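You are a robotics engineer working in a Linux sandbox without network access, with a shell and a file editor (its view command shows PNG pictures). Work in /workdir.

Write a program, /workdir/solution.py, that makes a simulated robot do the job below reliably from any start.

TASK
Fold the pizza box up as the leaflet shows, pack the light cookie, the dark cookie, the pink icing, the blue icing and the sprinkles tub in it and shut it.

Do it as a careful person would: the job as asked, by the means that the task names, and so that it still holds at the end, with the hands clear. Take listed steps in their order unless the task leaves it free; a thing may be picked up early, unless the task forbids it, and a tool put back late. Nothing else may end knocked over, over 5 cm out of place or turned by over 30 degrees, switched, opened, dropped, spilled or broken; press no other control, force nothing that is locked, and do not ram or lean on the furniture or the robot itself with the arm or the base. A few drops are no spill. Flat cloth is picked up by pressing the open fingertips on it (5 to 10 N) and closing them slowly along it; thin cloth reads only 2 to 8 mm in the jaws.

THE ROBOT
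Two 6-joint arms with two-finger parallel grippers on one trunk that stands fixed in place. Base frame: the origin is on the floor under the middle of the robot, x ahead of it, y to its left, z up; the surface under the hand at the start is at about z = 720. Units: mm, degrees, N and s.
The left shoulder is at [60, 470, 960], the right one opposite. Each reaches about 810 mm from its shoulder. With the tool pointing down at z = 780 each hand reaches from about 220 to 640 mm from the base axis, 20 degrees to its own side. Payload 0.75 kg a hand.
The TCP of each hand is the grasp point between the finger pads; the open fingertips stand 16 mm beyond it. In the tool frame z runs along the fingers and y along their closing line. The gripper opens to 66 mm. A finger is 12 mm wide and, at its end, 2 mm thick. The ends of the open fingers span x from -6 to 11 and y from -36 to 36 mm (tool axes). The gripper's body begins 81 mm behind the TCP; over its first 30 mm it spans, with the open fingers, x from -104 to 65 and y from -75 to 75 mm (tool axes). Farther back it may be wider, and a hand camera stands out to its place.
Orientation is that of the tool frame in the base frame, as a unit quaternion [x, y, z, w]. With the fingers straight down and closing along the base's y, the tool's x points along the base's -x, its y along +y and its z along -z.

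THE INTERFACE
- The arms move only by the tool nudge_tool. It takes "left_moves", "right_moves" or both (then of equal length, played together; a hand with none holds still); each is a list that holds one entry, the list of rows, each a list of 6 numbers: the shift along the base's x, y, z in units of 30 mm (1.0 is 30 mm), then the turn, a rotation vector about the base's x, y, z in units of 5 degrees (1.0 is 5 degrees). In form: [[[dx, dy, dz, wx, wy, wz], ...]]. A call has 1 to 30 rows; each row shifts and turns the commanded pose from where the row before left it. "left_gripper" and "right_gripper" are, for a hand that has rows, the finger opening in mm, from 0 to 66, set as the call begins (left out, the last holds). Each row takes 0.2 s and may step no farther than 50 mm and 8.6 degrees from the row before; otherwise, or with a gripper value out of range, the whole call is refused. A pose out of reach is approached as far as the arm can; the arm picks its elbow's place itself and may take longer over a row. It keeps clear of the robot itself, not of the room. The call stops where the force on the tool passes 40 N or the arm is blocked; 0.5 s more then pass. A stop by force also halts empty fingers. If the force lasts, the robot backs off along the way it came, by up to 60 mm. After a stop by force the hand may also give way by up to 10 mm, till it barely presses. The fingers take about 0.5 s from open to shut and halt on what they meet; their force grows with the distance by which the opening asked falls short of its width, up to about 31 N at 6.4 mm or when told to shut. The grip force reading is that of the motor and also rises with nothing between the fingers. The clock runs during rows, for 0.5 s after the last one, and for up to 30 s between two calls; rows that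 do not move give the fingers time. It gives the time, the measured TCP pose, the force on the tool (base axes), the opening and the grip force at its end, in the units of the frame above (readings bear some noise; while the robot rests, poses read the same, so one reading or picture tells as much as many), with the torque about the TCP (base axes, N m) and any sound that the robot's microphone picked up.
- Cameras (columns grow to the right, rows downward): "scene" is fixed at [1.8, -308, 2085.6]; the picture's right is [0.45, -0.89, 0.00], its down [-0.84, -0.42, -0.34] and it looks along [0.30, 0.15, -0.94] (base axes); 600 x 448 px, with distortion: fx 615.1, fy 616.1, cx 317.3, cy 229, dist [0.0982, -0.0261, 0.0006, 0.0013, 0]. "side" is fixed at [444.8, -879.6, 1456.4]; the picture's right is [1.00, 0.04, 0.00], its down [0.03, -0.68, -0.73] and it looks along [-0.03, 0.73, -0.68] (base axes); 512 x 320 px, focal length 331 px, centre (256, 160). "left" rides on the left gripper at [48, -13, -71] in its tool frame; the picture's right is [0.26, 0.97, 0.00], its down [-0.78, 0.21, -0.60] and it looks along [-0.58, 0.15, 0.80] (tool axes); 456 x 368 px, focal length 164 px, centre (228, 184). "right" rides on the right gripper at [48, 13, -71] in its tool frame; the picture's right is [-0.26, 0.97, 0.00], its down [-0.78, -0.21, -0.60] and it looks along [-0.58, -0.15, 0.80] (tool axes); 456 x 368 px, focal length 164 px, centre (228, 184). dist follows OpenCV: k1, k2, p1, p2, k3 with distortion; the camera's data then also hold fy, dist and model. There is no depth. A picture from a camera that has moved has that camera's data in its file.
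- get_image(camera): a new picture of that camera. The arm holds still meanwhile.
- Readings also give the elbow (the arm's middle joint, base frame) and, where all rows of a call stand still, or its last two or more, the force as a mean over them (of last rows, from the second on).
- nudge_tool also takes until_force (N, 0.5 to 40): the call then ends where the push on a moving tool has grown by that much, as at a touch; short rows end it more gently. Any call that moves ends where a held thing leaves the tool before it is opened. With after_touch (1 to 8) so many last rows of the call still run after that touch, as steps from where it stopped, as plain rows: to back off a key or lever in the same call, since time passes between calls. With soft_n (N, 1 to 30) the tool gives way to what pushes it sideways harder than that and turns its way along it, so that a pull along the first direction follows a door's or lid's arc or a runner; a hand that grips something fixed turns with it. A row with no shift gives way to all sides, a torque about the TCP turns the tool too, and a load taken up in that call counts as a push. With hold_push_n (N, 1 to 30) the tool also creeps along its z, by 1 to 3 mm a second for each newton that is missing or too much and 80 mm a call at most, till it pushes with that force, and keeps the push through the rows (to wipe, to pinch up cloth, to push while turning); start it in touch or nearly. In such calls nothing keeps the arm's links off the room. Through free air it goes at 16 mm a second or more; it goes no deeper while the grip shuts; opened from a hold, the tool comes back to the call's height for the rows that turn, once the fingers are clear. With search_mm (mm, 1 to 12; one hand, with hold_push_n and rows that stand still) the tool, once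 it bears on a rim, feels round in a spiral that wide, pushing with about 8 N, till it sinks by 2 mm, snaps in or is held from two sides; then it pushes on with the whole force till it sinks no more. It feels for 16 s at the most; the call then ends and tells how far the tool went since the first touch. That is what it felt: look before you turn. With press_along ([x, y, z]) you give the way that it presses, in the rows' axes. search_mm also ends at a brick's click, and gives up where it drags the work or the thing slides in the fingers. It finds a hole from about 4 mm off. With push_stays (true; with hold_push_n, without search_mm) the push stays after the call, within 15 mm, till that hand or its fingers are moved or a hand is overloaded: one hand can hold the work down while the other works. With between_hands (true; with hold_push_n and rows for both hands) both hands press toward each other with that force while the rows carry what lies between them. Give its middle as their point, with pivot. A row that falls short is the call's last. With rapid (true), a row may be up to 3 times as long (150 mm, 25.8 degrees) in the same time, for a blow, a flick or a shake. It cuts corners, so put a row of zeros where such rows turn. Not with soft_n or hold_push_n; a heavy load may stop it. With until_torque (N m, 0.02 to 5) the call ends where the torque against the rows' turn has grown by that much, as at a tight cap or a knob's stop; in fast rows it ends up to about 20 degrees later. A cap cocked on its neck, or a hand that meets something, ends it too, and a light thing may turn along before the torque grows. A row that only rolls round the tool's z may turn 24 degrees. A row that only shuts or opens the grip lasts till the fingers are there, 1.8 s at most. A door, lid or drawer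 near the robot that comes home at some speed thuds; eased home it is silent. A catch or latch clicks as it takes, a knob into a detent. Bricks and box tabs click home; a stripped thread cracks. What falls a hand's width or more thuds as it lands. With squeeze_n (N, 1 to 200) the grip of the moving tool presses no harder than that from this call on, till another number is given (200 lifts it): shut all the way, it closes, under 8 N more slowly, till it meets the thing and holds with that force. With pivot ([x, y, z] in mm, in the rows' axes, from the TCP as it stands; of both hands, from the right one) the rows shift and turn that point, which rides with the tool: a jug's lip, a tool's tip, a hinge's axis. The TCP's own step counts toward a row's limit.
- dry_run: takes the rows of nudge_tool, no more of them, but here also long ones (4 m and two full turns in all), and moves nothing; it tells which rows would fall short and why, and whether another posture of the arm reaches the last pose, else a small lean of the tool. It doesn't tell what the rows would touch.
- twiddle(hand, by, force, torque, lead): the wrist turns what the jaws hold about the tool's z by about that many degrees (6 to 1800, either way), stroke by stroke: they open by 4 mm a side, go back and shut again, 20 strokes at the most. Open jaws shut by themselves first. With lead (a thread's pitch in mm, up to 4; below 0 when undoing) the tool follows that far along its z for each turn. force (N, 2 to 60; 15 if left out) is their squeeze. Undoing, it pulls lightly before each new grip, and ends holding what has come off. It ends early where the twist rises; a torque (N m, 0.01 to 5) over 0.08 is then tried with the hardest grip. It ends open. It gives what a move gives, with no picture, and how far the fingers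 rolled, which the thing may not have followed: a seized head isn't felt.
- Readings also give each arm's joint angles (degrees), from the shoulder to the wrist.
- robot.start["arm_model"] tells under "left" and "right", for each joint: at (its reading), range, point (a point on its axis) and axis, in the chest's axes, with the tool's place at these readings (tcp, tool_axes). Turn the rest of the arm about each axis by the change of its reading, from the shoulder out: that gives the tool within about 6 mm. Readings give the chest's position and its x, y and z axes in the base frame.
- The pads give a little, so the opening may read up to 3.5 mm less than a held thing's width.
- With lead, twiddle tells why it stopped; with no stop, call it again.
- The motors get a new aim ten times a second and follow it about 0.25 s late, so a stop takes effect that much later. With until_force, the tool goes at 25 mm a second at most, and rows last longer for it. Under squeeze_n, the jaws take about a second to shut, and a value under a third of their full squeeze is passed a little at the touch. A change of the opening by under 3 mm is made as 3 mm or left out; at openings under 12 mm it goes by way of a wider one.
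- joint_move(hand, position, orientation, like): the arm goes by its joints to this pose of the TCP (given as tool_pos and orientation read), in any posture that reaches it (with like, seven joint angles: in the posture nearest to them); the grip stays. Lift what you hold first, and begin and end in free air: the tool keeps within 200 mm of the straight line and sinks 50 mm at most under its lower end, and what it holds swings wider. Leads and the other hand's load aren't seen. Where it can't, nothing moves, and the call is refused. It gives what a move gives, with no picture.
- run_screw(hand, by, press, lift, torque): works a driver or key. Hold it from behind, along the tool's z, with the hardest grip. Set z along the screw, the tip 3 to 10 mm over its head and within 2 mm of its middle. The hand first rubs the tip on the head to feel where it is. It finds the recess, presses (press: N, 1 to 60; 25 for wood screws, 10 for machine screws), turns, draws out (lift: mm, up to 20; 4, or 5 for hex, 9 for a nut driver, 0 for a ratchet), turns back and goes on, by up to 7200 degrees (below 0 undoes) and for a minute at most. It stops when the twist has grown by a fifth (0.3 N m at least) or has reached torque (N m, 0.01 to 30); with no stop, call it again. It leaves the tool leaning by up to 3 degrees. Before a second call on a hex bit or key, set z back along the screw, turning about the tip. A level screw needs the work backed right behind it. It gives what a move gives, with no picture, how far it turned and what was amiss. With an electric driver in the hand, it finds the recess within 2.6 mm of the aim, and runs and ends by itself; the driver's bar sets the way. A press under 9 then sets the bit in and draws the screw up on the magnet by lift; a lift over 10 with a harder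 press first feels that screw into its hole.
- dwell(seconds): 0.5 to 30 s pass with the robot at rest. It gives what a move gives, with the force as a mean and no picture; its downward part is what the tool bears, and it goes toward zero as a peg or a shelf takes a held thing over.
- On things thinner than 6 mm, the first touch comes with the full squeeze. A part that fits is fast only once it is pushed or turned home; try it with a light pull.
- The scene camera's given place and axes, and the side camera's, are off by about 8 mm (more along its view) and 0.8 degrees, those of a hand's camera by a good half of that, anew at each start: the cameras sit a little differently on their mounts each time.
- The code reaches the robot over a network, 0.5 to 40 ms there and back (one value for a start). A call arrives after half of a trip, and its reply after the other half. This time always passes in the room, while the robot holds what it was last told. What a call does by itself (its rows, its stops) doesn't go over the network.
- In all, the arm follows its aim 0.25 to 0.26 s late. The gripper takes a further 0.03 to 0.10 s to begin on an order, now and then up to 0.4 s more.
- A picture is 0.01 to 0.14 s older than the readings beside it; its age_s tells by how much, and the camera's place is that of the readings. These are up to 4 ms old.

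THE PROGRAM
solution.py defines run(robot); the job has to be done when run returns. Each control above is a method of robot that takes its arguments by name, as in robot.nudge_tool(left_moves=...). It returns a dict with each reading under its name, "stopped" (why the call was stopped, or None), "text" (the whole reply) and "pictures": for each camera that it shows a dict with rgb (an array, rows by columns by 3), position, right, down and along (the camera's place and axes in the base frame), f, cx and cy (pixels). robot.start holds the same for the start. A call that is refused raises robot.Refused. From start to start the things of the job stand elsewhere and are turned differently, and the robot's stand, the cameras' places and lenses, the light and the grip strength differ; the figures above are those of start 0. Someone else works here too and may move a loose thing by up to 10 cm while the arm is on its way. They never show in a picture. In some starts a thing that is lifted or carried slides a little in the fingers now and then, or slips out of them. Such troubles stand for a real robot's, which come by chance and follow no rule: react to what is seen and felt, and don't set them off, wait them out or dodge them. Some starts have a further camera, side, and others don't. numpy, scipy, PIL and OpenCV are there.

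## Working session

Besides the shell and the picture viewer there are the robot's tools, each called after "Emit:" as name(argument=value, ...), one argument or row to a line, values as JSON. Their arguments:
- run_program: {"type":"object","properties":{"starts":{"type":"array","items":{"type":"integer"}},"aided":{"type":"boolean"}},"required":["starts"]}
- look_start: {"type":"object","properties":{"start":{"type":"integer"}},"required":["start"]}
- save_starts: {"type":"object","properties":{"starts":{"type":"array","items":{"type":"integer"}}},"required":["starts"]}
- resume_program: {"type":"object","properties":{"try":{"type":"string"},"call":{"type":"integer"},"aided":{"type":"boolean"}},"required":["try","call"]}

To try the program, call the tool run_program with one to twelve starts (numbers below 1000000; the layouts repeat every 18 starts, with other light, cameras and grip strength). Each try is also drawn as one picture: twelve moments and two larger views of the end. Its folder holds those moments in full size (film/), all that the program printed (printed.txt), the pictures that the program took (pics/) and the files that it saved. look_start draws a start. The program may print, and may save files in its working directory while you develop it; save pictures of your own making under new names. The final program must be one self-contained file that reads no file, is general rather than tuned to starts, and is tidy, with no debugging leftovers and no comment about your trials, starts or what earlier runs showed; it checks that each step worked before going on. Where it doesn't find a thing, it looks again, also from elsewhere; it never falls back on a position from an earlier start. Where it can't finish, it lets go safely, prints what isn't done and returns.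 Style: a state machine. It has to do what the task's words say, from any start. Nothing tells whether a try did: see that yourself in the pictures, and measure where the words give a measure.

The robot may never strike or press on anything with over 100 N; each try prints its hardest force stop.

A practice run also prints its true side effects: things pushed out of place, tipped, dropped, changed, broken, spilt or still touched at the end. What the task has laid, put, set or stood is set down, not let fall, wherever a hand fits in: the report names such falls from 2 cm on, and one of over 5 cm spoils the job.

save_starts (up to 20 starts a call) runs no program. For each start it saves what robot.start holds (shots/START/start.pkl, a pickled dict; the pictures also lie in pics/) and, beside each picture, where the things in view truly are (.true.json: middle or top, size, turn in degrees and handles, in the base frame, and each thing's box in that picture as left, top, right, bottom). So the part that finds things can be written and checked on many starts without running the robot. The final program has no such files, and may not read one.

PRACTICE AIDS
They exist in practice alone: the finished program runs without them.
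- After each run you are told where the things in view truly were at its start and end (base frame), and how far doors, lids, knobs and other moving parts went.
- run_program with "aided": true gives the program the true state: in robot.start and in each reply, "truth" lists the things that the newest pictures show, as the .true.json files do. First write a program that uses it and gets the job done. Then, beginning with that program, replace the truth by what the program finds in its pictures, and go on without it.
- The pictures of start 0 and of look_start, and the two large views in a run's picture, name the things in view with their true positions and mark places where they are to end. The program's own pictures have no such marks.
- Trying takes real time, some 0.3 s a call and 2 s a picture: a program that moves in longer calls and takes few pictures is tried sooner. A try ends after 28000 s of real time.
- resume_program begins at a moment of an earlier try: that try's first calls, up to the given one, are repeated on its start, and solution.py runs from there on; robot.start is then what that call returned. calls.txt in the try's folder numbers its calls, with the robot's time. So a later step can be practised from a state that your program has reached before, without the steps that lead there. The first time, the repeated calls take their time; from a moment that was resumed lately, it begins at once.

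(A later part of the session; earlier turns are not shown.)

```bash
cd /workdir && cat dev/cam0.py dev/fit0.py tmp/k.py; ls shots; ls shots/0 shots/0/pics; python3 - <<'EOF'
import cv2,numpy as np
ims=[cv2.resize(cv2.imread(f'/workdir/shots/{k}/pics/000_scene.png'),(330,246),interpolation=cv2.INTER_AREA) for k in range(18)]+[np.zeros((246,330,3),np.uint8)]*2
cv2.imwrite('/workdir/tmp/a.png',np.vstack([np.hstack(ims[i:i+5]) for i in range(0,20,5)]))
EOF
```

```text
import numpy as np, json, cv2
from scipy.spatial.transform import Rotation as Rot
np.set_printoptions(suppress=True, precision=2, linewidth=200)
def load(f):
    d=json.load(open(f.replace('.png','.json'))); d['rgb']=cv2.imread(f)[:,:,::-1].copy(); return d
def camR(d):
    R=np.array([d['right'],d['down'],d['along']],float).T
    u,s,vt=np.linalg.svd(R); return u@vt
def proj(d,P,R=None,t=None):
    R=camR(d) if R is None else R; t=np.array(d['position']) if t is None else t
    c=(P-t)@R; x=c[...,0]/c[...,2]; y=c[...,1]/c[...,2]
    if 'dist' in d:
        k1,k2,p1,p2,k3=d['dist']; r2=x*x+y*y; g=1+k1*r2+k2*r2*r2+k3*r2**3
        x,y=x*g+2*p1*x*y+p2*(r2+2*x*x),y*g+p1*(r2+2*y*y)+2*p2*x*y
    return np.stack([d['f']*x+d['cx'],d.get('fy',d['f'])*y+d['cy']],-1)
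import sys; sys.path.insert(0,'dev')
from cam0 import *
import pickle, glob
from scipy.ndimage import map_coordinates
A=lambda *a: np.array(a,float)
def rv(*v): return Rot.from_rotvec(np.radians(np.ravel(v))).as_matrix()
def logv(R): return np.degrees(Rot.from_matrix(R).as_rotvec())
HALF=np.array([(0,-199),(33,-199),(33,-202),(66,-202),(66,-199),(86,-199),(88,-151.3),(94.5,-151.3),(94.5,-155),(126,-155),(137,-137),(137,-95),(139.5,-95),(139.5,95),(137,95),(137,131),(126,149),(94.5,149),(88,149),(100,158),(113,173),(125,195),(125,306),(86.5,320),(86.5,327),(80,327),(68,368),(0,368)],float)
def samples(half=HALF,step=6):
    P=[];T=[];K=[];I=[]
    for sg in (1,-1):
        h=half*[sg,1]
        for i in range(len(h)-1):
            a,b=h[i],h[i+1]; L=np.linalg.norm(b-a)
            if L<11: continue
            n=max(2,int(L/step)); t=(b-a)/L
            for s in np.linspace(3,L-3,n): P.append(a+t*s); T.append(sg*A(t[1],-t[0])); K.append(0); I.append(i)
        for j,(a,b) in enumerate([((33,-91.5),(66,-91.5)),((93,-140),(93,-100)),((93,100),(93,140))]):
            a=A(*a)*[sg,1]; b=A(*b)*[sg,1]; L=np.linalg.norm(b-a); t=(b-a)/L
            for s in np.linspace(0,L,7): P.append(a+t*s); T.append(sg*A(t[1],-t[0])); K.append(1); I.append(100+j)
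        for j,(a,b) in enumerate([((90,-85),(90,85)),((5,95),(85,95)),((5,145),(85,145)),((85,155),(85,315)),((5,327),(75,327))]):
            a=A(*a)*[sg,1]; b=A(*b)*[sg,1]; L=np.linalg.norm(b-a); t=(b-a)/L
            for s in np.linspace(0,L,int(L/8)): P.append(a+t*s); T.append(sg*A(t[1],-t[0])); K.append(2); I.append(200+j)
    z=np.zeros((len(P),1)); return np.c_[P,z],np.c_[T,z],np.array(K),np.array(I)
def truepose(st):
    T={}
    for f in glob.glob(f'shots/{st}/pics/*.true.json'):
        for t in json.load(open(f))['things']:
            if t['name'].startswith('pizza'): T[t['name'][10:]]=t
    m={'':(0,0),'right side':(115.6,0),'left side':(-115.6,0),'front wall':(0,-120.7),'wall top':(0,-148),'inner wall':(0,-174.9),'back wall':(0,120.7),'right front ear':(115.4,-122.4),'left front ear':(-115.4,-122.4),'right back ear':(115.3,120.5),'left back ear':(-115.3,120.5)}
    a=np.array([m[k] for k in m if k in T and 'centre' in T[k]]); b=np.array([T[k]['centre'][:2] for k in m if k in T and 'centre' in T[k]])
    H=(a-a.mean(0)).T@(b-b.mean(0)); th=np.arctan2(H[0,1]-H[1,0],H[0,0]+H[1,1]); R=rv(0,0,np.degrees(th))
    return np.r_[b.mean(0)-R[:2,:2]@a.mean(0),723],R
def pnp(d,c,Rb,R0=None,t0=None,S=None,draw=None,ranges=(24,24,12,6,3,2,2)):
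    P,N,K,I=S or samples(); P=P@Rb.T+c; N=N@Rb.T
    R=camR(d) if R0 is None else R0; t=A(*d['position']) if t0 is None else t0
    g=d['rgb'].astype(np.float32).min(2); H,W=g.shape
    dark=cv2.dilate(cv2.erode((d['rgb'].max(2)<75).astype(np.uint8),np.ones((5,5))),np.ones((11,11)))
    gs=np.log(cv2.GaussianBlur(g,(0,0),0.8)+20)
    Rg,tg=R.copy(),t.copy(); xs=np.zeros(6)
    for rg in ranges:
        dep=(P-t)@R[:,2]; u=proj(d,P,R,t); tn=proj(d,P+np.cross(N,[0,0,1]),R,t)-u; n=np.c_[-tn[:,1],tn[:,0]]; n/=np.linalg.norm(n,axis=1)[:,None]
        o=((proj(d,P+N,R,t)-u)*n).sum(1); n*=np.sign(o)[:,None]; ppm=np.abs(o)
        s=np.arange(-rg-3,rg+3.1,0.5); q=u[:,None]+n[:,None]*s[None,:,None]-0.5
        pr=map_coordinates(gs,[q[...,1],q[...,0]],order=1,mode='nearest'); dk=map_coordinates(dark,[q[...,1],q[...,0]],order=0,cval=1)
        e=np.where((K==0)[:,None],pr[:,4:-8]-pr[:,8:-4],(pr[:,:-12]+pr[:,12:])/2-pr[:,6:-6]); e[dk[:,6:-6]>0]=0
        e=np.minimum(e,0.15)*np.exp(-0.5*(s[6:-6]/rg)**2)+e*0.05 if rg>3 else e
        j=np.clip(e.argmax(1),1,e.shape[1]-2); ar=np.arange(len(j)); a,b,cc=e[ar,j-1],e[ar,j],e[ar,j+1]
        off=s[6:-6][j]+0.5*np.clip(0.5*(a-cc)/np.minimum(a-2*b+cc,-1e-6),-1,1)
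        ok=(dep>20)&(b>np.where(K==2,0.025,0.07))&(ppm>0.15)&((K==0)|(rg<=6))&(dk[ar,j+6]==0)
        tgt=u+n*off[:,None]
        if ok.sum()<10: return None
        def pose(x): return rv(x[3:])@Rg, tg+x[:3]+(rv(x[3:])-np.eye(3))@(-Rg[:,2]*100)
        def f(x): return ((proj(d,P[ok],*pose(x))-tgt[ok])*n[ok]).sum(1)
        for it in range(5):
            r=f(xs); J=np.stack([(f(xs+0.01*np.eye(6)[k])-r)/0.01 for k in range(6)],1)
            sc=max(0.4,rg/4*0.7**it); w=1/(1+(r/sc)**2)/sc**2
            Pr=np.diag([1/8.**2]*3+[1/4.**2]*3)*(5 if rg>6 else 1)
            Hs=J.T@(J*w[:,None])+Pr; xs=xs-np.linalg.solve(Hs,J.T@(w*r)+Pr@xs)
        R,t=pose(xs)
    r=f(xs)
    if draw:
        im=cv2.resize(d['rgb'][:,:,::-1],None,fx=2,fy=2)
        for p,k,dd in zip(proj(d,P,R,t),ok,dep):
            if dd>20 and abs(p).max()<2000: cv2.circle(im,tuple(int(x) for x in p*2),1,(0,255,0) if k else (0,0,255),-1)
        cv2.imwrite(draw,im)
    return dict(R=R,t=t,n=int((abs(r)<1).sum()),tot=int(ok.sum()),rms=np.sqrt(np.mean(r[abs(r)<1]**2)),cov=np.linalg.inv(Hs),r=r/ppm[ok],I=I[ok],rp=r,ppm=ppm[ok])
import sys; sys.path.insert(0,'dev')
from fit0 import *
from kin0 import *
from scipy.optimize import least_squares
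CAM={}
def campose(h,q,x,sg,mode):
    g=grav(h,q)
    qq=q+x[:6]+(x[12:18]*g if mode>0 else 0)+(x[18:24]*sg if mode>1 else 0)+(x[24:30]*np.tanh(g/0.02) if mode>2 else 0)
    p,R=fk(h,qq); t,Rc=CAM[h]
    return R@rv(x[9:12])@Rc, p+R@(t+x[6:9])
ALL={}
for st in [13,1,10]:
    sc,rec=pickle.load(open(f'runs/004_start{st}/log.pkl','rb')); c,Rb=truepose(st)
    for h in ['right','left']:
        D=[];prev=None
        for hh,cmd,r,im in rec:
            if hh!=h: continue
            q=joints(h,r); sg=np.tanh((q-prev)/1) if prev is not None else np.zeros(6); prev=q
            if im is None: continue
            p=A(*r[h+'_tool_pos']); R=Rot.from_quat(r[h+'_orientation']).as_matrix()
            CAM[h]=(R.T@(im['position']-p),R.T@camR(im)); D.append([q,sg,im,pnp(im,c,Rb)])
        x=np.zeros(30)
        for it,mode in enumerate([0,0,0,1,2,3]):
            G=[d for d in D if d[3] and d[3]['n']>120 and d[3]['n']>0.7*d[3]['tot']]
            def res(x):
                o=[]
                for q,sg,im,f in G:
                    R,t=campose(h,q,x,sg,mode); Dd=f['R']@R.T
                    o.append(np.r_[f['t']-t+(Dd-np.eye(3))@(R[:,2]*100),logv(Dd)*4])
                return np.r_[np.ravel(o),x[:6]/3,x[6:9]/4,x[9:12]/0.5,x[12:]/2]
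            s=least_squares(res,x,loss='soft_l1'); x=s.x
            if it<2:
                for d in D: d[3]=pnp(d[2],c,Rb,*campose(h,d[0],x,d[1],mode),ranges=(10,6,3,2,2))
            else:
                e=s.fun[:-30].reshape(-1,6); print(st,h,mode,len(G),'rms',e.std(0)/A(1,1,1,4,4,4),'off',x[:6],'cam',x[6:12],*[x[12+6*k:18+6*k] for k in range(mode)])
        ALL[st,h]=([(d[0],d[1],d[3]) for d in G],CAM[h])
pickle.dump(ALL,open('tmp/all.pkl','wb'))
print(CAM)
0
1
10
11
12
13
14
15
16
17
2
3
4
5
6
7
8
9
shots/0:
pics
start.pkl

shots/0/pics:
000_left.json
000_left.png
000_left.true.json
000_right.json
000_right.png
000_right.true.json
000_scene.json
000_scene.png
000_scene.true.json
000_side.json
000_side.png
000_side.true.json
```

View /workdir/tmp/a.png

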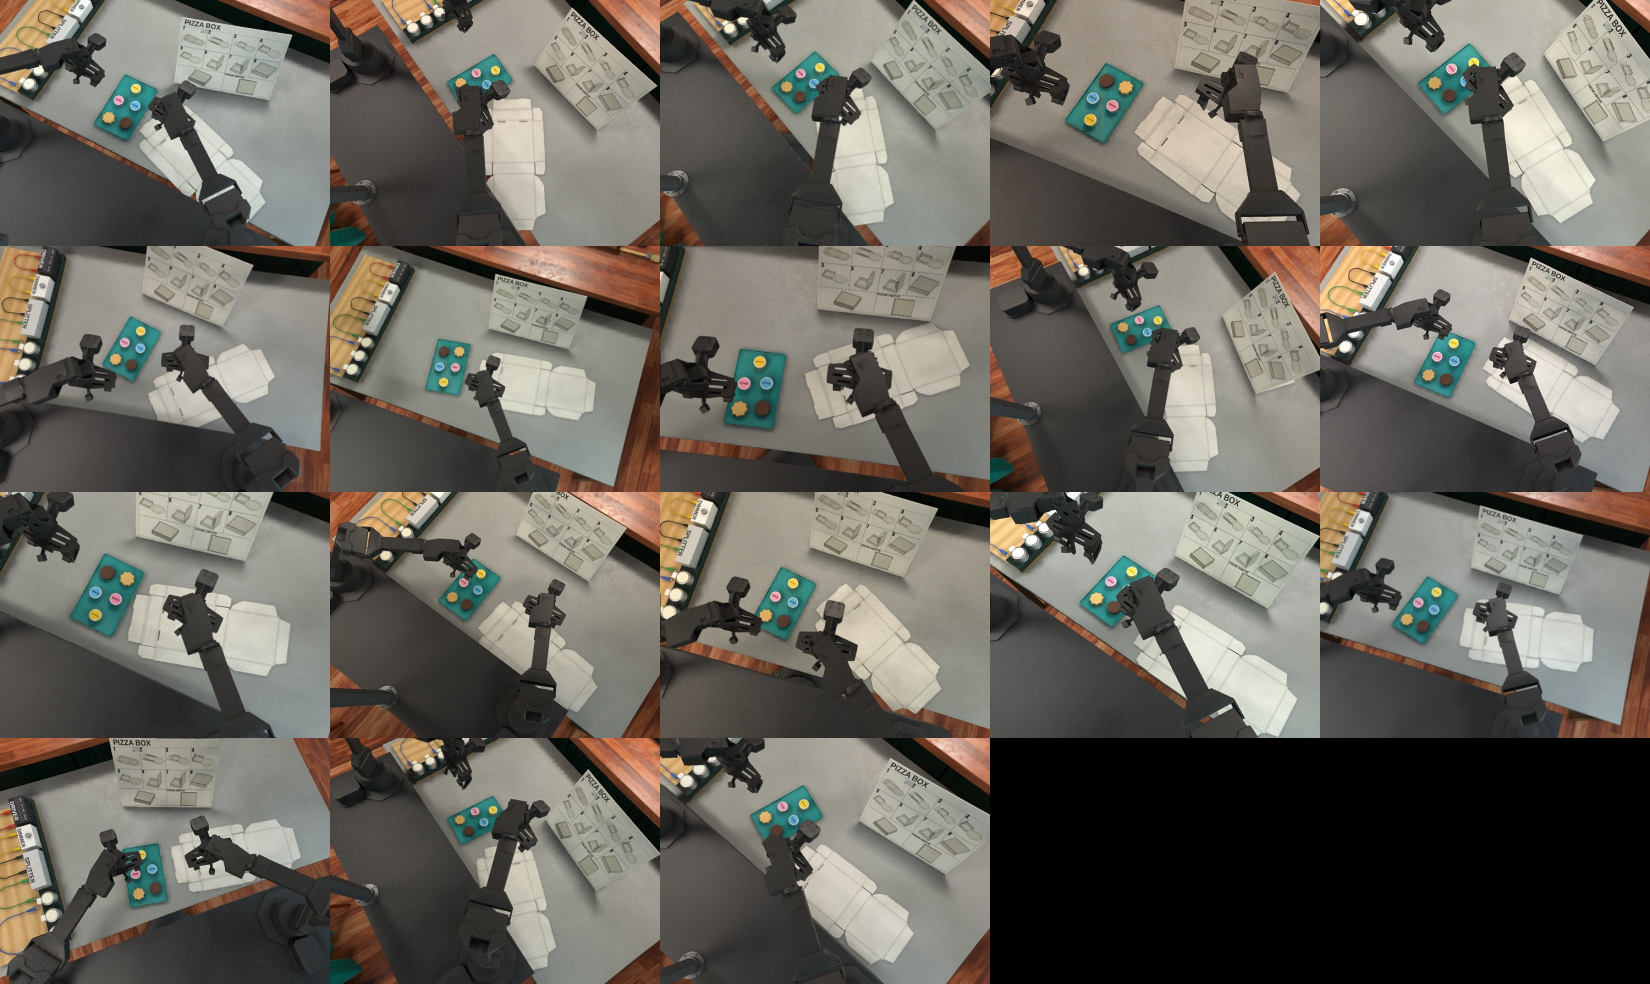

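```bash
cd /workdir; ls; ls dev tmp | head -100; cat dev/mk.sh; cat dev/arm0.py
```

```text
dev
pics
runs
shots
solution.py
start0
tmp
dev:
arm0.py
base0.py
base1.py
base2.py
c.sh
cam0.py
dbg.py
e1.py
e2.py
e3.py
e4.py
e5.py
e6.py
e7.py
e8.py
e9.py
fit0.py
kin0.py
mk.sh
mont.py
p.sh
prim0.py
v.sh
z.py

tmp:
a.png
all.pkl
b.png
body.pkl
body.py
body2.py
body3.py
f0.png
f105.png
f14.png
f21.png
f28.png
f35.png
f7.png
f84.png
f91.png
f98.png
j.py
j2.py
k.py
lay.py
lib.py
p.py
pnp.pkl
r.py
reach.py
scenes0.png
scenes1.png
t.py
tab.py
top.py
top2.py
z.py
#!/bin/bash
cd /workdir; cat dev/arm0.py dev/dbg.py dev/prim0.py dev/$1.py > solution.py
import numpy as np, pickle
from scipy.spatial.transform import Rotation as Rot
np.set_printoptions(suppress=True, precision=1, linewidth=220)
A = lambda *a: np.array(a, float)
X, Y, Z = np.eye(3)
def rv(*v): return Rot.from_rotvec(np.radians(np.ravel(v))).as_matrix()
def logv(R): return np.degrees(Rot.from_matrix(R).as_rotvec())
def unit(v): return v / np.linalg.norm(v)
SH = {'left': A(60, 470, 960), 'right': A(60, -470, 960)}
def Rx(a): c,s=np.cos(np.radians(a)),np.sin(np.radians(a)); return np.array([[1,0,0],[0,c,-s],[0,s,c]])
def Ry(a): c,s=np.cos(np.radians(a)),np.sin(np.radians(a)); return np.array([[c,0,s],[0,1,0],[-s,0,c]])
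def Rz(a): c,s=np.cos(np.radians(a)),np.sin(np.radians(a)); return np.array([[c,-s,0],[s,c,0],[0,0,1]])
TM=np.array([[0,0,1],[0,1,0],[-1,0,0.]])
DOWN = np.diag([-1., 1., -1.])
def joints(h,r):
    return ik(h, A(*r[h+'_tool_pos']), Rot.from_quat(r[h+'_orientation']).as_matrix())
def fk(h,q,full=False):
    R1=Rz(q[0]); R2=R1@Ry(q[1]); e=SH[h]+R2@A(59.62,0,299.98); R3=R2@Ry(q[2]-90); w=e+R3@A(300,0,0); R4=R3@Rx(q[3]); R5=R4@Ry(q[4]); R6=R5@Rx(q[5])
    p=w+199.8*R6[:,0]
    if full: return p,R6@TM,[SH[h],SH[h],e,w,w,w],[R1[:,2],R2[:,1],R3[:,1],R4[:,0],R5[:,1],R6[:,0]]
    return p,R6@TM
def grav(h,q):
    p,R,O,ax=fk(h,q,True); g=A(0,0,-9.81)/1000
    ms=[(1,0.8,(O[1]*0.3+O[2]*0.7)),(2,0.8,O[2]*0.65+O[3]*0.35),(3,0.32,O[2]*0.15+O[3]*0.85),(4,0.41,O[3]+50*ax[5]),(5,0.45,O[3]+110*ax[5]-12*R[:,0])]
    return A(*[sum(np.cross(c-O[j],m*g)@ax[j] for k,m,c in ms if k>=j) for j in range(6)])
def jac(h,q,at):
    p,R,O,ax=fk(h,q,True)
    return np.array([np.cross(ax[j],at-O[j]) for j in range(6)]).T/1000
def ik(h, p, R):
    w = p - 199.8 * R[:, 2] - SH[h]
    q1 = np.degrees(np.arctan2(w[1], w[0])); r = np.hypot(w[0], w[1]); d = np.hypot(r, w[2])
    a, b = 305.85, 300.
    if d > a + b: return None
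    el = np.arctan2(w[2], r) + np.arccos((a * a + d * d - b * b) / (2 * a * d))
    q2 = 90 - np.degrees(el) - 11.24
    pitch = -np.degrees(np.arctan2(w[2] - a * np.sin(el), r - a * np.cos(el)))
    M = (Rz(q1) @ Ry(pitch)).T @ R @ TM.T
    q4, q5, q6 = np.degrees([np.arctan2(M[1, 0], -M[2, 0]), np.arccos(np.clip(M[0, 0], -1, 1)), np.arctan2(M[0, 1], M[0, 2])])
    return A(q1, q2, pitch + 90 - q2, q4, q5, q6)
LO, HI = A(-170, -100, 5, -170, 12, -172), A(170, 67, 170, 170, 123, 172)
HULL = A((4, 33, 16, 20), (4, -33, 16, 20), (0, 70, -90, 22), (0, -70, -90, 22), (-90, 0, -95, 35), (55, 0, -85, 32), (0, 0, -130, 45), (0, 0, -200, 40))
def margin(h, p, R):
    q = ik(h, p, R)
    if q is None: return -99
    x, y, z = (p + HULL[:, :3] @ R.T).T
    beam = np.hypot(np.maximum(x - 150, 0), np.maximum(z - 833, 0)) - 30
    base = np.hypot(x - 60, y - SH[h][1]) - 110
    trunk = np.hypot(np.maximum(x - 120, 0), np.maximum(abs(y) - 80, 0)) - 30
    return min((q - LO).min(), (HI - q).min(), (np.array([beam, base, trunk]) - HULL[:, 3]).min() / 2)
SAG = A(0, .15, .13, .45, .45, 0)
GIVE = A(.35, .1, .11, .35, .5, 2.)
class Arm:
    def __init__(s, robot, h, off=np.zeros(6)):
        s.r, s.h, s.off, s.last = robot, h, A(*off), robot.start
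        s.way = np.zeros(6); s.q = joints(h, s.last); s.push = np.zeros(3); s.trim = np.zeros(6)
        s.cmd = fk(h, s.feed(s.q, s.way, s.push)); s.gap = s.last[h + '_finger_gap']; s.log = []
    def feed(s, q, way, push):
        g = grav(s.h, q); p, R = fk(s.h, q)
        return q - SAG * g + A(.18, .45 + .085 * abs(g[1]), .55, .22, .3, .25) * way + GIVE * (push @ jac(s.h, q, p + 16 * R[:, 2])) + s.trim
    def pose(s): return fk(s.h, joints(s.h, s.last) + s.off)
    def aim(s): return fk(s.h, s.q + s.off)
    def tip(s, side=0):
        p, R = s.pose(); return p + R @ A(4, side * s.last[s.h + '_finger_gap'] / 2, 16)
    def solve(s, p, R):
        assert margin(s.h, p, R) > -3, (p, ik(s.h, p, R))
        return ik(s.h, p, R) - s.off
    def jump(s, p, R):
        q = s.solve(p, R); s.way = np.sign(q - s.q); s.q = q; s.push = np.zeros(3); s.trim[:] = 0
        s.cmd = fk(s.h, s.feed(q, s.way, s.push))
        s.last = s.r.joint_move(hand=s.h, position=s.cmd[0].tolist(), orientation=Rot.from_matrix(s.cmd[1]).as_quat().tolist())
    def rows(s, qs, pushes):
        out = []
        for q, f in zip(qs, pushes):
            s.way = np.clip(s.way + (q - s.q) / .05, -1, 1); s.q = q; s.push = f
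            p, R = fk(s.h, s.feed(q, s.way, f))
            d, w = p - s.cmd[0], logv(R @ s.cmd[1].T)
            n = int(max(np.linalg.norm(d) / 49, np.linalg.norm(w) / 8.5)) + 1
            out += [np.r_[d / 30 / n, w / 5 / n].tolist()] * n; s.cmd = (p, R)
        return out
    def send(s, rows, grip=None, **kw):
        if grip is not None: kw[s.h + '_gripper'] = s.gap = grip
        for k in range(0, len(rows), 30):
            s.last = s.r.nudge_tool(**kw, **{s.h + '_moves': [rows[k:k + 30]]})
            if s.last['stopped'] or 'short' in s.last['text']: print('STOP', s.last["stopped"] or s.last["text"][-520:-200])
            if s.last['stopped']:
                s.q = joints(s.h, s.last); s.cmd = fk(s.h, s.q); break
        return s.last
    def follow(s, poses, push=None, **kw):
        f = s.push if push is None else A(*push); n = len(poses)
        return s.send(s.rows([s.solve(*P) for P in poses], [s.push + (f - s.push) * (k + 1) / n for k in range(n)]), **kw)
    def line(s, p, R=None, step=25, turn=6, about=A(4, 0, 16), **kw):
        p0, R0 = s.aim(); R = R0 if R is None else R; w = logv(R @ R0.T); a, b = p0 + R0 @ about, p + R @ about
        n = int(max(np.linalg.norm(b - a) / step, np.linalg.norm(w) / turn)) + 1
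        ts = list(np.arange(1, n + 1) / n)
        if n > 1: ts[-1:] = [1 - .35 / n, 1 - .08 / n, 1]
        return s.follow([(a + (b - a) * t - rv(w * t) @ R0 @ about, rv(w * t) @ R0) for t in ts], **kw)
    def shift(s, d, **kw): return s.line(s.aim()[0] + d, **kw)
    def grip(s, g, n=1, **kw): return s.send([[0.] * 6] * n, grip=g, **kw)
    def settle(s, tol=.12, tries=3):
        for k in range(tries):
            e = s.q - joints(s.h, s.last); on = abs(e) > tol * A(1, 1, 1, 2, 2, 4)
            if not on.any(): break
            s.trim += np.where(on & (np.sign(e) == np.sign(s.way)), .8 * e, 0); s.way = np.where(on, np.sign(e), s.way)
            s.send(s.rows([s.q], [s.push]))
    def show(s, tag=''):
        p, R = s.pose(); p0, R0 = s.aim(); r = s.last; h = s.h
        print(r['clock'], tag, h[0], str(s.tip().round()).replace('.', ''), 'e', str((p + 16 * R[:, 2] - p0 - 16 * R0[:, 2]).round()).replace('.', ''), 'Fz', round(r[h + '_ft_force'][2]), 'g', r[h + '_finger_gap'], r[h + '_finger_force'], r.get('sound') or '', boxtext(r))
    def pic(s, *cams):
        for c in cams: s.log.append((s.last, s.r.get_image(camera=c)))
def truth(r): return {t['name']: t for t in r.get('truth', [])}
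MUTE = []
def boxtext(r):
    T = truth(r)
    if 'pizza box' not in T: return ''
    b = T['pizza box']
    return f"| {[int(v) for v in b['centre']]} {int(b['yaw'] % 360)} t{b['tilt']} " + ' '.join(f"{''.join(w[0] for w in n[10:].split())}={t['now']}" for n, t in sorted(T.items()) if 'now' in t and abs(t['now']) > 0.5 and not any(k in n for k in MUTE))
def boxpose(r):
    b = truth(r)['pizza box']; return A(b['centre'][0], b['centre'][1], 720), Rz(b['yaw'])
def tool(y, z):
    z = unit(z); y = unit(y - z * (y @ z)); return np.c_[np.cross(y, z), y, z]
def at(p, R, y=0): return p - R @ A(4, y, 16), R
OFF13 = {'right': [-0.71,-0.61,0.51,2.88,-0.52,1.05], 'left': [1.8,-1.27,1.65,-4.29,-0.07,-1.84]}
```

```bash
cd /workdir; cat dev/dbg.py; cat dev/prim0.py
```

```text
import glob, os
_KEYS = ('q', 'way', 'push', 'trim', 'cmd', 'gap')
def _key(r): return (round(r['clock'], 1), tuple(r['left_tool_pos']), tuple(r['right_tool_pos']))
_ARMS = {}
def _save(r):
    with open('state.pkl', 'ab') as f: pickle.dump((r['clock'], r['left_tool_pos'], r['right_tool_pos'], {h: {k: getattr(a, k) for k in _KEYS} for h, a in _ARMS.items()}), f)
def _restore(r):
    for fn in sorted(glob.glob('/workdir/runs/*/state.pkl'))[::-1]:
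        with open(fn, 'rb') as f:
            while True:
                try: c, l, rr, S = pickle.load(f)
                except EOFError: break
                if abs(c - r['clock']) < .11 and np.allclose(l, r['left_tool_pos'], atol=.5) and np.allclose(rr, r['right_tool_pos'], atol=.5):
                    for h, a in _ARMS.items():
                        for k, v in S[h].items(): setattr(a, k, v)
                    print('restored', fn, c); return
    print('NOT restored')
def _wrap(name):
    f = getattr(Arm, name)
    def g(s, *a, **k):
        r = f(s, *a, **k)
        if name == '__init__':
            _ARMS[s.h] = s
            if len(_ARMS) == 2 and s.last['clock'] > 0.5: _restore(s.last)
        else: _save(s.last)
        return r
    setattr(Arm, name, g)
for _n in ('__init__', 'send', 'jump'): _wrap(_n)

import re as _re
def _hear(robot):
    for n in ('nudge_tool', 'joint_move', 'dwell'):
        def g(_f=getattr(robot, n), **k):
            r = _f(**k)
            for l in r['text'].split('\n'):
                if _re.search('sound|click|thud|heard|microph|left the', l): print('  HEARD', r['clock'], l[:200])
            return r
        setattr(robot, n, g)
def cs(a): return np.cos(np.radians(a)), np.sin(np.radians(a))
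class Hinge:
    """o: point on the axis, u: direction of the unfolded flap, n: direction it folds toward."""
    def __init__(s, o, u, n): s.o, s.u, s.n = o, u, n; s.e = np.cross(u, n)
    def pt(s, a, h): return s.o + a * s.u + h * s.n
    def ray(s, th): c, sn = cs(th); return c * s.u + sn * s.n
    def hand(s, p, lean, side=0, flip=1):
        """lean > 0: the hand's body leans inward."""
        R = tool(flip * s.ray(lean), -s.ray(90 + lean))
        return at(p, rv(s.ray(lean) * side) @ R)
def best(h, plan, options):
    sc = [(min(min(margin(h, *P) for P in plan(*o)), 22) - 1e-2 * k, k) for k, o in enumerate(options)]
    m, k = max(sc); print('   option', options[k], round(m, 1)); return options[k]
class Job:
    def __init__(s, robot):
        _hear(robot); s.a = Arm(robot, 'right', OFF13['right']); s.b = Arm(robot, 'left', OFF13['left']); s.dz = 2.8; s.T = {}
    def look(s):
        s.a.pic('scene', 'side'); s.T.update(truth(s.a.log[-2][1])); s.T.update(truth(s.a.log[-1][1]))
        T = truth(s.a.log[-2][1]) | truth(s.a.log[-1][1])
        m = {'right side': (91.5, 0), 'left side': (-91.5, 0), 'front wall': (0, -96.5), 'back wall': (0, 96.5)}
        pa = [(0, 0)] + [v for k, v in m.items() if 'pizza box ' + k in T]; pb = [T['pizza box']['centre'][:2]] + [T['pizza box ' + k]['pivot'][:2] for k in m if 'pizza box ' + k in T]
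        pa, pb = np.array(pa), np.array(pb); H = (pa - pa.mean(0)).T @ (pb - pb.mean(0))
        s.yaw = np.degrees(np.arctan2(H[0, 1] - H[1, 0], H[0, 0] + H[1, 1])) % 360; s.B = Rz(s.yaw)
        s.c = np.r_[pb.mean(0) - s.B[:2, :2] @ pa.mean(0), 720 + s.dz]
    def ang(s, n): return s.T['pizza box ' + n]['now']
    def P(s, *v): return s.c + s.B @ A(*v)
    def goto(s, P, up=70, arm=None):
        a = arm or s.a
        a.jump(P[0] + up * Z, P[1])
    def side(s, sg, y): return Hinge(s.P(sg * 91.5, y, 1.5), sg * s.B[:, 0], Z)
    def pinch(s, H, flip, side=10):
        a = s.a; a.grip(56, squeeze_n=200)
        def P(t, h, x=21): return H.hand(H.pt(x, h), t, side, flip)
        s.goto(P(-2, 0))
        for t in (-2, -1, -3):
            a.line(*P(t, 6), push=0 * Z); a.settle()
            a.line(*P(t, 0), push=-7 * Z)
            a.grip(34, 5, squeeze_n=12); a.show('pinch')
            if 40 < a.last['right_finger_gap'] < 44: break
            a.grip(56, 2, squeeze_n=200)
        a.line(*P(0, -1.5, 23)); a.grip(0, 3, squeeze_n=200); a.show('pinched')
    def carry(s, c, yaw):
        a = s.a; p, R = a.aim(); c0, y0 = s.c.copy(), s.yaw; c = np.r_[c, c0[2]]
        n = int(max(np.linalg.norm(c - c0) / 15, abs(yaw - y0) / 3)) + 2
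        a.follow([(c0 + (c - c0) * t + Rz((yaw - y0) * t) @ (p - c0), Rz((yaw - y0) * t) @ R) for t in np.arange(1, n + 1) / n], push=0 * Z)
        s.c, s.yaw, s.B = c, yaw, Rz(yaw); a.show('carried')
    def fetch(s, c, yaw):
        a = s.a; s.look()
        def plan(sg, flip):
            H = s.side(sg, 116); p, R = H.hand(H.pt(22, 0), 0, 0, flip); D = Rz(yaw - s.yaw)
            return [(p, R), (np.r_[c, s.c[2]] + D @ (p - s.c), D @ R)] + ([(A(0, 0, 0), R)] if p[0] < 270 else [])
        sg, flip = best('right', plan, [(-1, 1), (-1, -1), (1, 1), (1, -1)])
        s.pinch(s.side(sg, 116), flip); a.shift(1 * Z, push=0 * Z); s.carry(c, yaw)
        a.grip(47, 3, squeeze_n=200); a.shift(60 * Z)
    def hold(s, t=8): s.a.last = s.a.r.dwell(seconds=t)
    def raise_side(s, sg, y=-118):
        a = s.a; s.look(); H = s.side(sg, y)
        def P(t, side, flip, a=23): return H.hand(H.o + a * H.ray(t) - 1.0 * H.ray(90 + t), t, side, flip)
        side, flip = best('right', lambda b, f: [P(t, b, f) for t in range(0, 47, 3)], [(b, f) for b in (10, -10) for f in (1, -1)])
        s.pinch(H, flip, side)
        for k in range(3):
            if k: a.grip(0, 4, squeeze_n=200 if k == 1 else 12)
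            a.follow([P(t, side, flip) for t in range(4, 47, 3)], push=-2 * Z); s.hold(); a.show('46')
            a.grip(47, 2, squeeze_n=200)
            a.follow([P(t, side, flip, 25) for t in range(42, -1, -6)], push=-3 * Z)
        a.show('back'); a.shift(70 * Z, push=0 * Z); a.show('up')
    def stand_side(s, sg, over, l0=-12):
        a = s.a; s.look(); H = s.side(sg, 0); d = 27
        def plan(side, flip): return [H.hand(H.o + 6 * H.u + d * H.ray(90 + t), t, side, flip) for t in np.linspace(l0, over, 14)]
        side, flip = best('right', plan, [(b, f) for b in (0, 12, -12, 22, -22) for f in (1, -1)])
        Ps = plan(side, flip); a.grip(60, squeeze_n=200)
        P0 = H.hand(H.pt(12, 14), l0, side, flip)
        s.goto(P0); a.line(*P0)
        a.grip(30, 2); a.show('30'); a.line(*Ps[0], grip=0); a.grip(0, 2); a.show('shut'); a.grip(7, 2); a.grip(0, 2)
        a.follow(Ps[1:], push=-2 * Z); s.hold(10); a.show('over'); a.pic('right', 'side')
        a.follow(Ps[::-1][:-2], push=0 * Z)
        a.grip(30, 3); a.shift(80 * Z); a.show('up')
    def ear(s, sg, sy, top=153, push=12, r=44, z=26, hold=8):
        a = s.a; s.look(); o = s.P(sg * 91.5, sy * 93.3, 0); H = Hinge(o, sy * s.B[:, 1], -sg * s.B[:, 0])
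        t0 = s.ang(('right' if sg > 0 else 'left') + (' back ear' if sy > 0 else ' front ear'))
        def P(t, flip): return at(o + r * H.ray(t) + z * Z, tool(flip * H.ray(90 + t), -Z))
        flip, = best('right', lambda f: [P(t, f) for t in np.linspace(t0, top, 12)], [(1,), (-1,)])
        a.grip(30); s.goto(P(t0, flip)); a.line(*P(t0, flip)); a.grip(0, 3)
        a.follow([P(t0, flip)], push=-push * Z)
        a.follow([P(t, flip) for t in np.linspace(t0, top, int((top - t0) / 6) + 2)]); a.show(top)
        if hold: s.hold(hold); a.show('held')
        a.follow([P(t, flip) for t in np.linspace(top, .645 * (top - 12), 9)]); a.grip(30, 2); a.shift(70 * Z, push=0 * Z); a.show('up')
    def move_box(s, c, yaw, sg=-1):
        a = s.a; s.look(); H = s.side(sg, 0)
        def plan(f):
            p, R = H.hand(H.pt(1, 18), 0, 0, f); D = Rz(yaw - s.yaw)
            return [(p, R), (np.r_[c, s.c[2]] + D @ (p - s.c), D @ R)]
        f, = best('right', plan, [(1,), (-1,)]); P = plan(f)[0]
        a.grip(30); s.goto(P); a.line(*P); a.grip(0, 3); a.shift(2 * Z); s.carry(c, yaw); a.grip(30, 2); a.shift(70 * Z)
    def end(s, sy, x=0): return Hinge(s.P(x, sy * 96.5, 1.5), sy * s.B[:, 1], Z)
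    def tip_over(s, sy, top=50, x=60):
        a = s.a; s.look(); H = s.end(sy, x)
        def P(t, f): return H.hand(H.o - 3.2 * H.ray(t) + 19 * H.ray(90 + t), t, *f)
        f, = best('right', lambda f: [P(-t, f) for t in range(0, top + 1, 5)], [((b, f),) for b in (0, 12, -12) for f in (1, -1)])
        a.grip(30); s.goto(P(0, f)); a.line(*P(0, f)); a.grip(0, 3); a.follow([P(0, f)], push=-9 * Z)
        a.follow([P(-t, f) for t in np.linspace(0, top, 14)]); s.hold(); a.show('tipped'); a.pic('side', 'scene')
        a.follow([P(-t, f) for t in np.linspace(top, 0, 14)]); a.grip(20, 2); a.shift(80 * Z, push=0 * Z); a.show('up')
    def front1(s):
        a = s.a; s.look(); H = s.end(-1)
        def plan(b, f):
            p, R = H.hand(H.pt(29, 19), -55, b, f); back = 75 * H.ray(27) + 75 * (R[:, 2] @ H.e) * -H.e
            return [(p + back + 30 * Z, R), (p + back, R), (p, R)] + [H.hand(H.o + 33 * H.ray(90 + t), t, b, f) for t in np.linspace(-55, 0, 14)]
        Ps = plan(*best('right', plan, [(b, f) for b in (0, 12, -12, 22, -22, 30, -30) for f in (1, -1)]))
        a.grip(40); a.jump(*Ps[0]); a.line(*Ps[1]); a.pic('side'); a.line(*Ps[2]); a.show('under'); a.pic('side')
        a.grip(0, 3); a.show('shut')
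        a.follow(Ps[3:], push=-3 * Z); s.hold(); a.show('front up'); a.pic('side')
        a.follow(Ps[:6:-1], push=0 * Z); a.grip(20, 2); a.show('free'); a.shift(-80 * a.aim()[1][:, 2]); a.show('out')
    def chain(s, H, th, fold, r, off=0):
        return H.o + 48.2 * H.ray(th) + 6.6 * H.ray(th + fold / 2) + r * H.ray(th + fold) + off * H.ray(th + fold - 90)
    def front2(s, r=32, over=15, last=150):
        a = s.a; s.look(); H = s.end(-1); t0 = s.ang('front wall')
        def plan(b, f):
            P0 = H.hand(s.chain(H, t0, 0, r), t0 - 90, b, f)
            one = [H.hand(s.chain(H, t0 + (90 - t0) * u, 65 * u, r) - over * u * H.u, (t0 - 90) * (1 - u) + 65 * u, b, f) for u in np.linspace(0, 1, 28)]
            return [(P0[0] - 45 * P0[1][:, 2], P0[1])] + one
        b, f = best('right', plan, [(b, f) for b in (0, 12, -12, 22, -22, 30, -30) for f in (1, -1)]); Ps = plan(b, f)
        a.grip(34); a.jump(*Ps[0]); a.line(*Ps[1]); a.grip(0, 3); a.show('shut')
        a.follow(Ps[2:8], push=-9 * Z); a.show('a'); a.follow(Ps[8:18]); a.show('b'); a.follow(Ps[18:]); a.show('c'); a.pic('side', 'right')
        def O(fold, lean, gap):
            p, R = H.hand(s.chain(H, 90, fold, r, 1.5) - over * H.u, lean, b, f); return p - f * R[:, 1] * gap / 2, R
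        for fold, lean, gap in ((75, 60, 10), (88, 55, 17), (100, 48, 24), (112, 40, 30), (125, 30, 30), (138, 22, 30), (last, 15, 30)):
            a.line(*O(fold, lean, gap), grip=gap, turn=3, push=-6 * Z); a.show(fold); a.pic('right')
        s.hold(); a.show('held'); a.pic('side')
        a.follow([O(fo, 15, 30) for fo in np.linspace(last, 90, 7)], push=0 * Z); a.shift(50 * Z); a.show('up'); a.pic('side', 'right')
    def chain3(s, H, th, f2, f3, r, off=0):
        return H.o + 48.2 * H.ray(th) + 6.6 * H.ray(th + f2) + r * H.ray(th + f2 + f3) + off * H.ray(th + f2 + f3 - 90)
    def front3(s, r=38):
        a = s.a; s.look(); H = s.end(-1); t0 = A(s.ang('front wall'), s.ang('wall top'), s.ang('inner wall'))
        def I(t, lean, gap, b, f, dr=0):
            p, R = H.hand(s.chain3(H, *t, r + dr, 1.5), lean, b, f); return p + f * R[:, 1] * gap / 2, R
        def plan(b, f): return [I(t0 + (A(90, 95, 15) - t0) * u, -20 + 15 * u, 64, b, f, 3 * (1 - u)) for u in np.linspace(0, 1, 16)] + [I(A(90, 90, 90), 0, 10, b, f)]
        b, f = best('right', plan, [(b, f) for b in (0, 12, -12) for f in (1, -1)]); Ps = plan(b, f)
        a.grip(64); a.jump(Ps[0][0] + 45 * Z + 8 * H.u, Ps[0][1]); a.line(*Ps[0]); a.show('touch')
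        a.follow(Ps[1:6], push=-5 * Z); a.show('a'); a.follow(Ps[6:11]); a.show('b'); a.follow(Ps[11:-1]); a.show('c'); a.pic('right')
        for f3 in (20, 32, 44, 55, 66, 78, 90):
            t = A(90, 92, f3); gap = (H.o - s.chain3(H, *t, r, 1.5)) @ H.u + 1.5
            a.line(*I(t, 0, gap, b, f), grip=gap, push=-4 * Z); a.show(f3); a.pic('right')
        a.grip(0, 3); a.show('shut'); print(a.last['text'][-300:]); a.pic('right')
        a.grip(22, 2); a.show('open'); a.shift(70 * Z, push=0 * Z); a.show('up'); a.pic('right', 'side')
    def lidhinge(s, sg, sl, sy=250):
        L = s.B @ Rx(sl); o = s.P(0, 96.5, 1.5)
        return Hinge(o + L @ A(sg * 86.6, sy - 96.5, 0), sg * L[:, 0], L[:, 2]) if sg else Hinge(o + L @ A(0, 230.5, 0), L[:, 1], L[:, 2])
    def flap_pose(s, sl, w, b, f, back=0, r=22, short=0):
        H = s.lidhinge(0, sl); p, R = H.hand(H.o + r * H.ray(w) - short * H.u, w - 90, b, f); return p - back * R[:, 2], R
    def back_up(s):
        a = s.a; s.look(); s0 = s.ang('back wall') + s.ang('lid') * .8
        def plan(b, f): return [s.flap_pose(s0, 5, b, f, 50), s.flap_pose(s0, 5, b, f)] + [s.flap_pose(s0 + (92 - s0) * u, 5 * (1 - u), b, f, short=2 * u) for u in np.linspace(0, 1, 22)]
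        b, f = best('right', plan, [(b, f) for b in (0, 12, -12, 22, -22) for f in (1, -1)]); Ps = plan(b, f)
        a.grip(56); a.jump(*Ps[0]); a.line(*Ps[1]); a.show('at'); a.grip(0, 3); a.show('shut')
        a.follow(Ps[2:13], push=-3 * Z); a.show('half'); a.follow(Ps[13:]); s.hold(); a.show('top'); a.pic('side')
        a.follow(Ps[:10:-1], push=0 * Z); a.grip(40, 2); a.show('free'); a.shift(-55 * a.aim()[1][:, 2]); a.show('out')
    def wing(s, sg, top=160, r=32, rest=90, up=9, psis=(38, 34, 30)):
        a = s.a; s.look(); s0 = s.ang('back wall') + s.ang('lid') * .8; w0 = s.ang(('right' if sg > 0 else 'left') + ' lid wing')
        def P(sl, w, psi, f, back=0):
            H = s.lidhinge(sg, sl, 292); L = s.B @ Rx(sl); ca, sa = cs(psi)
            p, R = at(H.o + r * H.ray(w), tool(f * H.ray(w + 90), -ca * L[:, 1] - sa * H.ray(w))); return p + back * L[:, 1], R
        def plan(psi, f): return [P(s0, w0, psi, f, 55), P(s0, w0, psi, f), P(s0 + up, w0, psi, f, -2)] + [P(s0 + up, w, psi, f, -2) for w in np.linspace(w0, top, 25)]
        psi, f = best('right', plan, [(b, f) for b in psis for f in (1, -1)]); Ps = plan(psi, f)
        a.grip(30); a.jump(*Ps[0]); a.line(*Ps[1]); a.grip(0, 3); a.show('shut')
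        a.line(*Ps[2], push=-6 * (s.B @ Rx(s0 + up))[:, 1])
        a.follow(Ps[3:])
        s.hold(10); a.pic('side'); a.show('over')
        a.follow([P(s0 + up * (1 - u), top + (rest - top) * u, psi, f) for u in np.linspace(0, 1, 11)], push=0 * Z)
        a.grip(30, 2); a.line(*P(s0, rest, psi, f, 60)); a.pic('side'); a.show('out')
    def flap(s, top=150, rest=88, r=29, low=12):
        a = s.a; s.look(); s0 = s.ang('back wall') + s.ang('lid') * .8
        def plan(b, f): return [s.flap_pose(s0, 8, b, f, 50, r), s.flap_pose(s0, 8, b, f, 0, r)] + [s.flap_pose(s0 + (low - s0) * u, 8 + 92 * u, b, f, 0, r) for u in np.linspace(0, 1, 16)] + [s.flap_pose(low, w, b, f, 0, r) for w in np.linspace(100, top, 5)[1:]]
        b, f = best('right', plan, [(b, f) for b in (0, 10, -10) for f in (1, -1)]); Ps = plan(b, f)
        a.grip(56); a.jump(*Ps[0]); a.line(*Ps[1]); a.grip(0, 3); a.show('shut')
        a.follow(Ps[2:18]); a.show('100'); a.follow(Ps[18:], push=-3 * Z); s.hold(10); a.show('over'); a.pic('side')
        a.follow([s.flap_pose(low + (s0 - low) * u, top + (rest - top) * u, b, f, 0, r) for u in np.linspace(0, 1, 14)], push=0 * Z)
        a.grip(36, 2); a.shift(-60 * a.aim()[1][:, 2]); a.pic('side'); a.show('out')
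    def pack(s, name, slot, squeeze, arm):
        a = arm; s.look(); a.pic(a.h); s.T.update(truth(a.log[-1][1])); t = s.T[name]; p = A(*t['centre'][:2], 724 + 6 + s.dz * 0); q = s.P(*slot, 3 + 6 - s.dz); d = t['size'][0]
        def G(p, az, tilt): y = A(*cs(az), 0); return at(p, rv(y * tilt) @ tool(y, -Z))
        def plan(az, az2, tilt): return [G(p + 70 * Z, az, tilt), G(p, az, tilt), G(q + 80 * Z, az2, tilt), G(q, az2, tilt)]
        o = [(az, s.yaw + k + e, tl) for tl in (0, 10, -10, 20, -20, 28, -28) for e in (0, 15, -15) for k in (0, 180) for az in (s.yaw + k + e + j for j in (0, 20, -20, 45, -45))]
        sc = [(min(min(margin(a.h, *P) for P in plan(*v)), 6) - 1e-3 * k, k) for k, v in enumerate(o)]; m, k = max(sc); print(name, o[k], m); Ps = plan(*o[k])
        a.grip(66, squeeze_n=200); a.jump(*Ps[0]); a.line(Ps[1][0] + 20 * Z, Ps[1][1]); a.settle(); a.line(*Ps[1]); a.show('at')
        a.grip(0, 8, squeeze_n=squeeze); a.show('grip'); a.line(*Ps[0]); a.line(*Ps[2]); a.line(Ps[3][0] + 12 * Z, Ps[3][1]); a.line(*Ps[3]); a.show('down')
        a.grip(min(66, d + 7), 3, squeeze_n=200); a.line(*Ps[2]); a.show('up')
```

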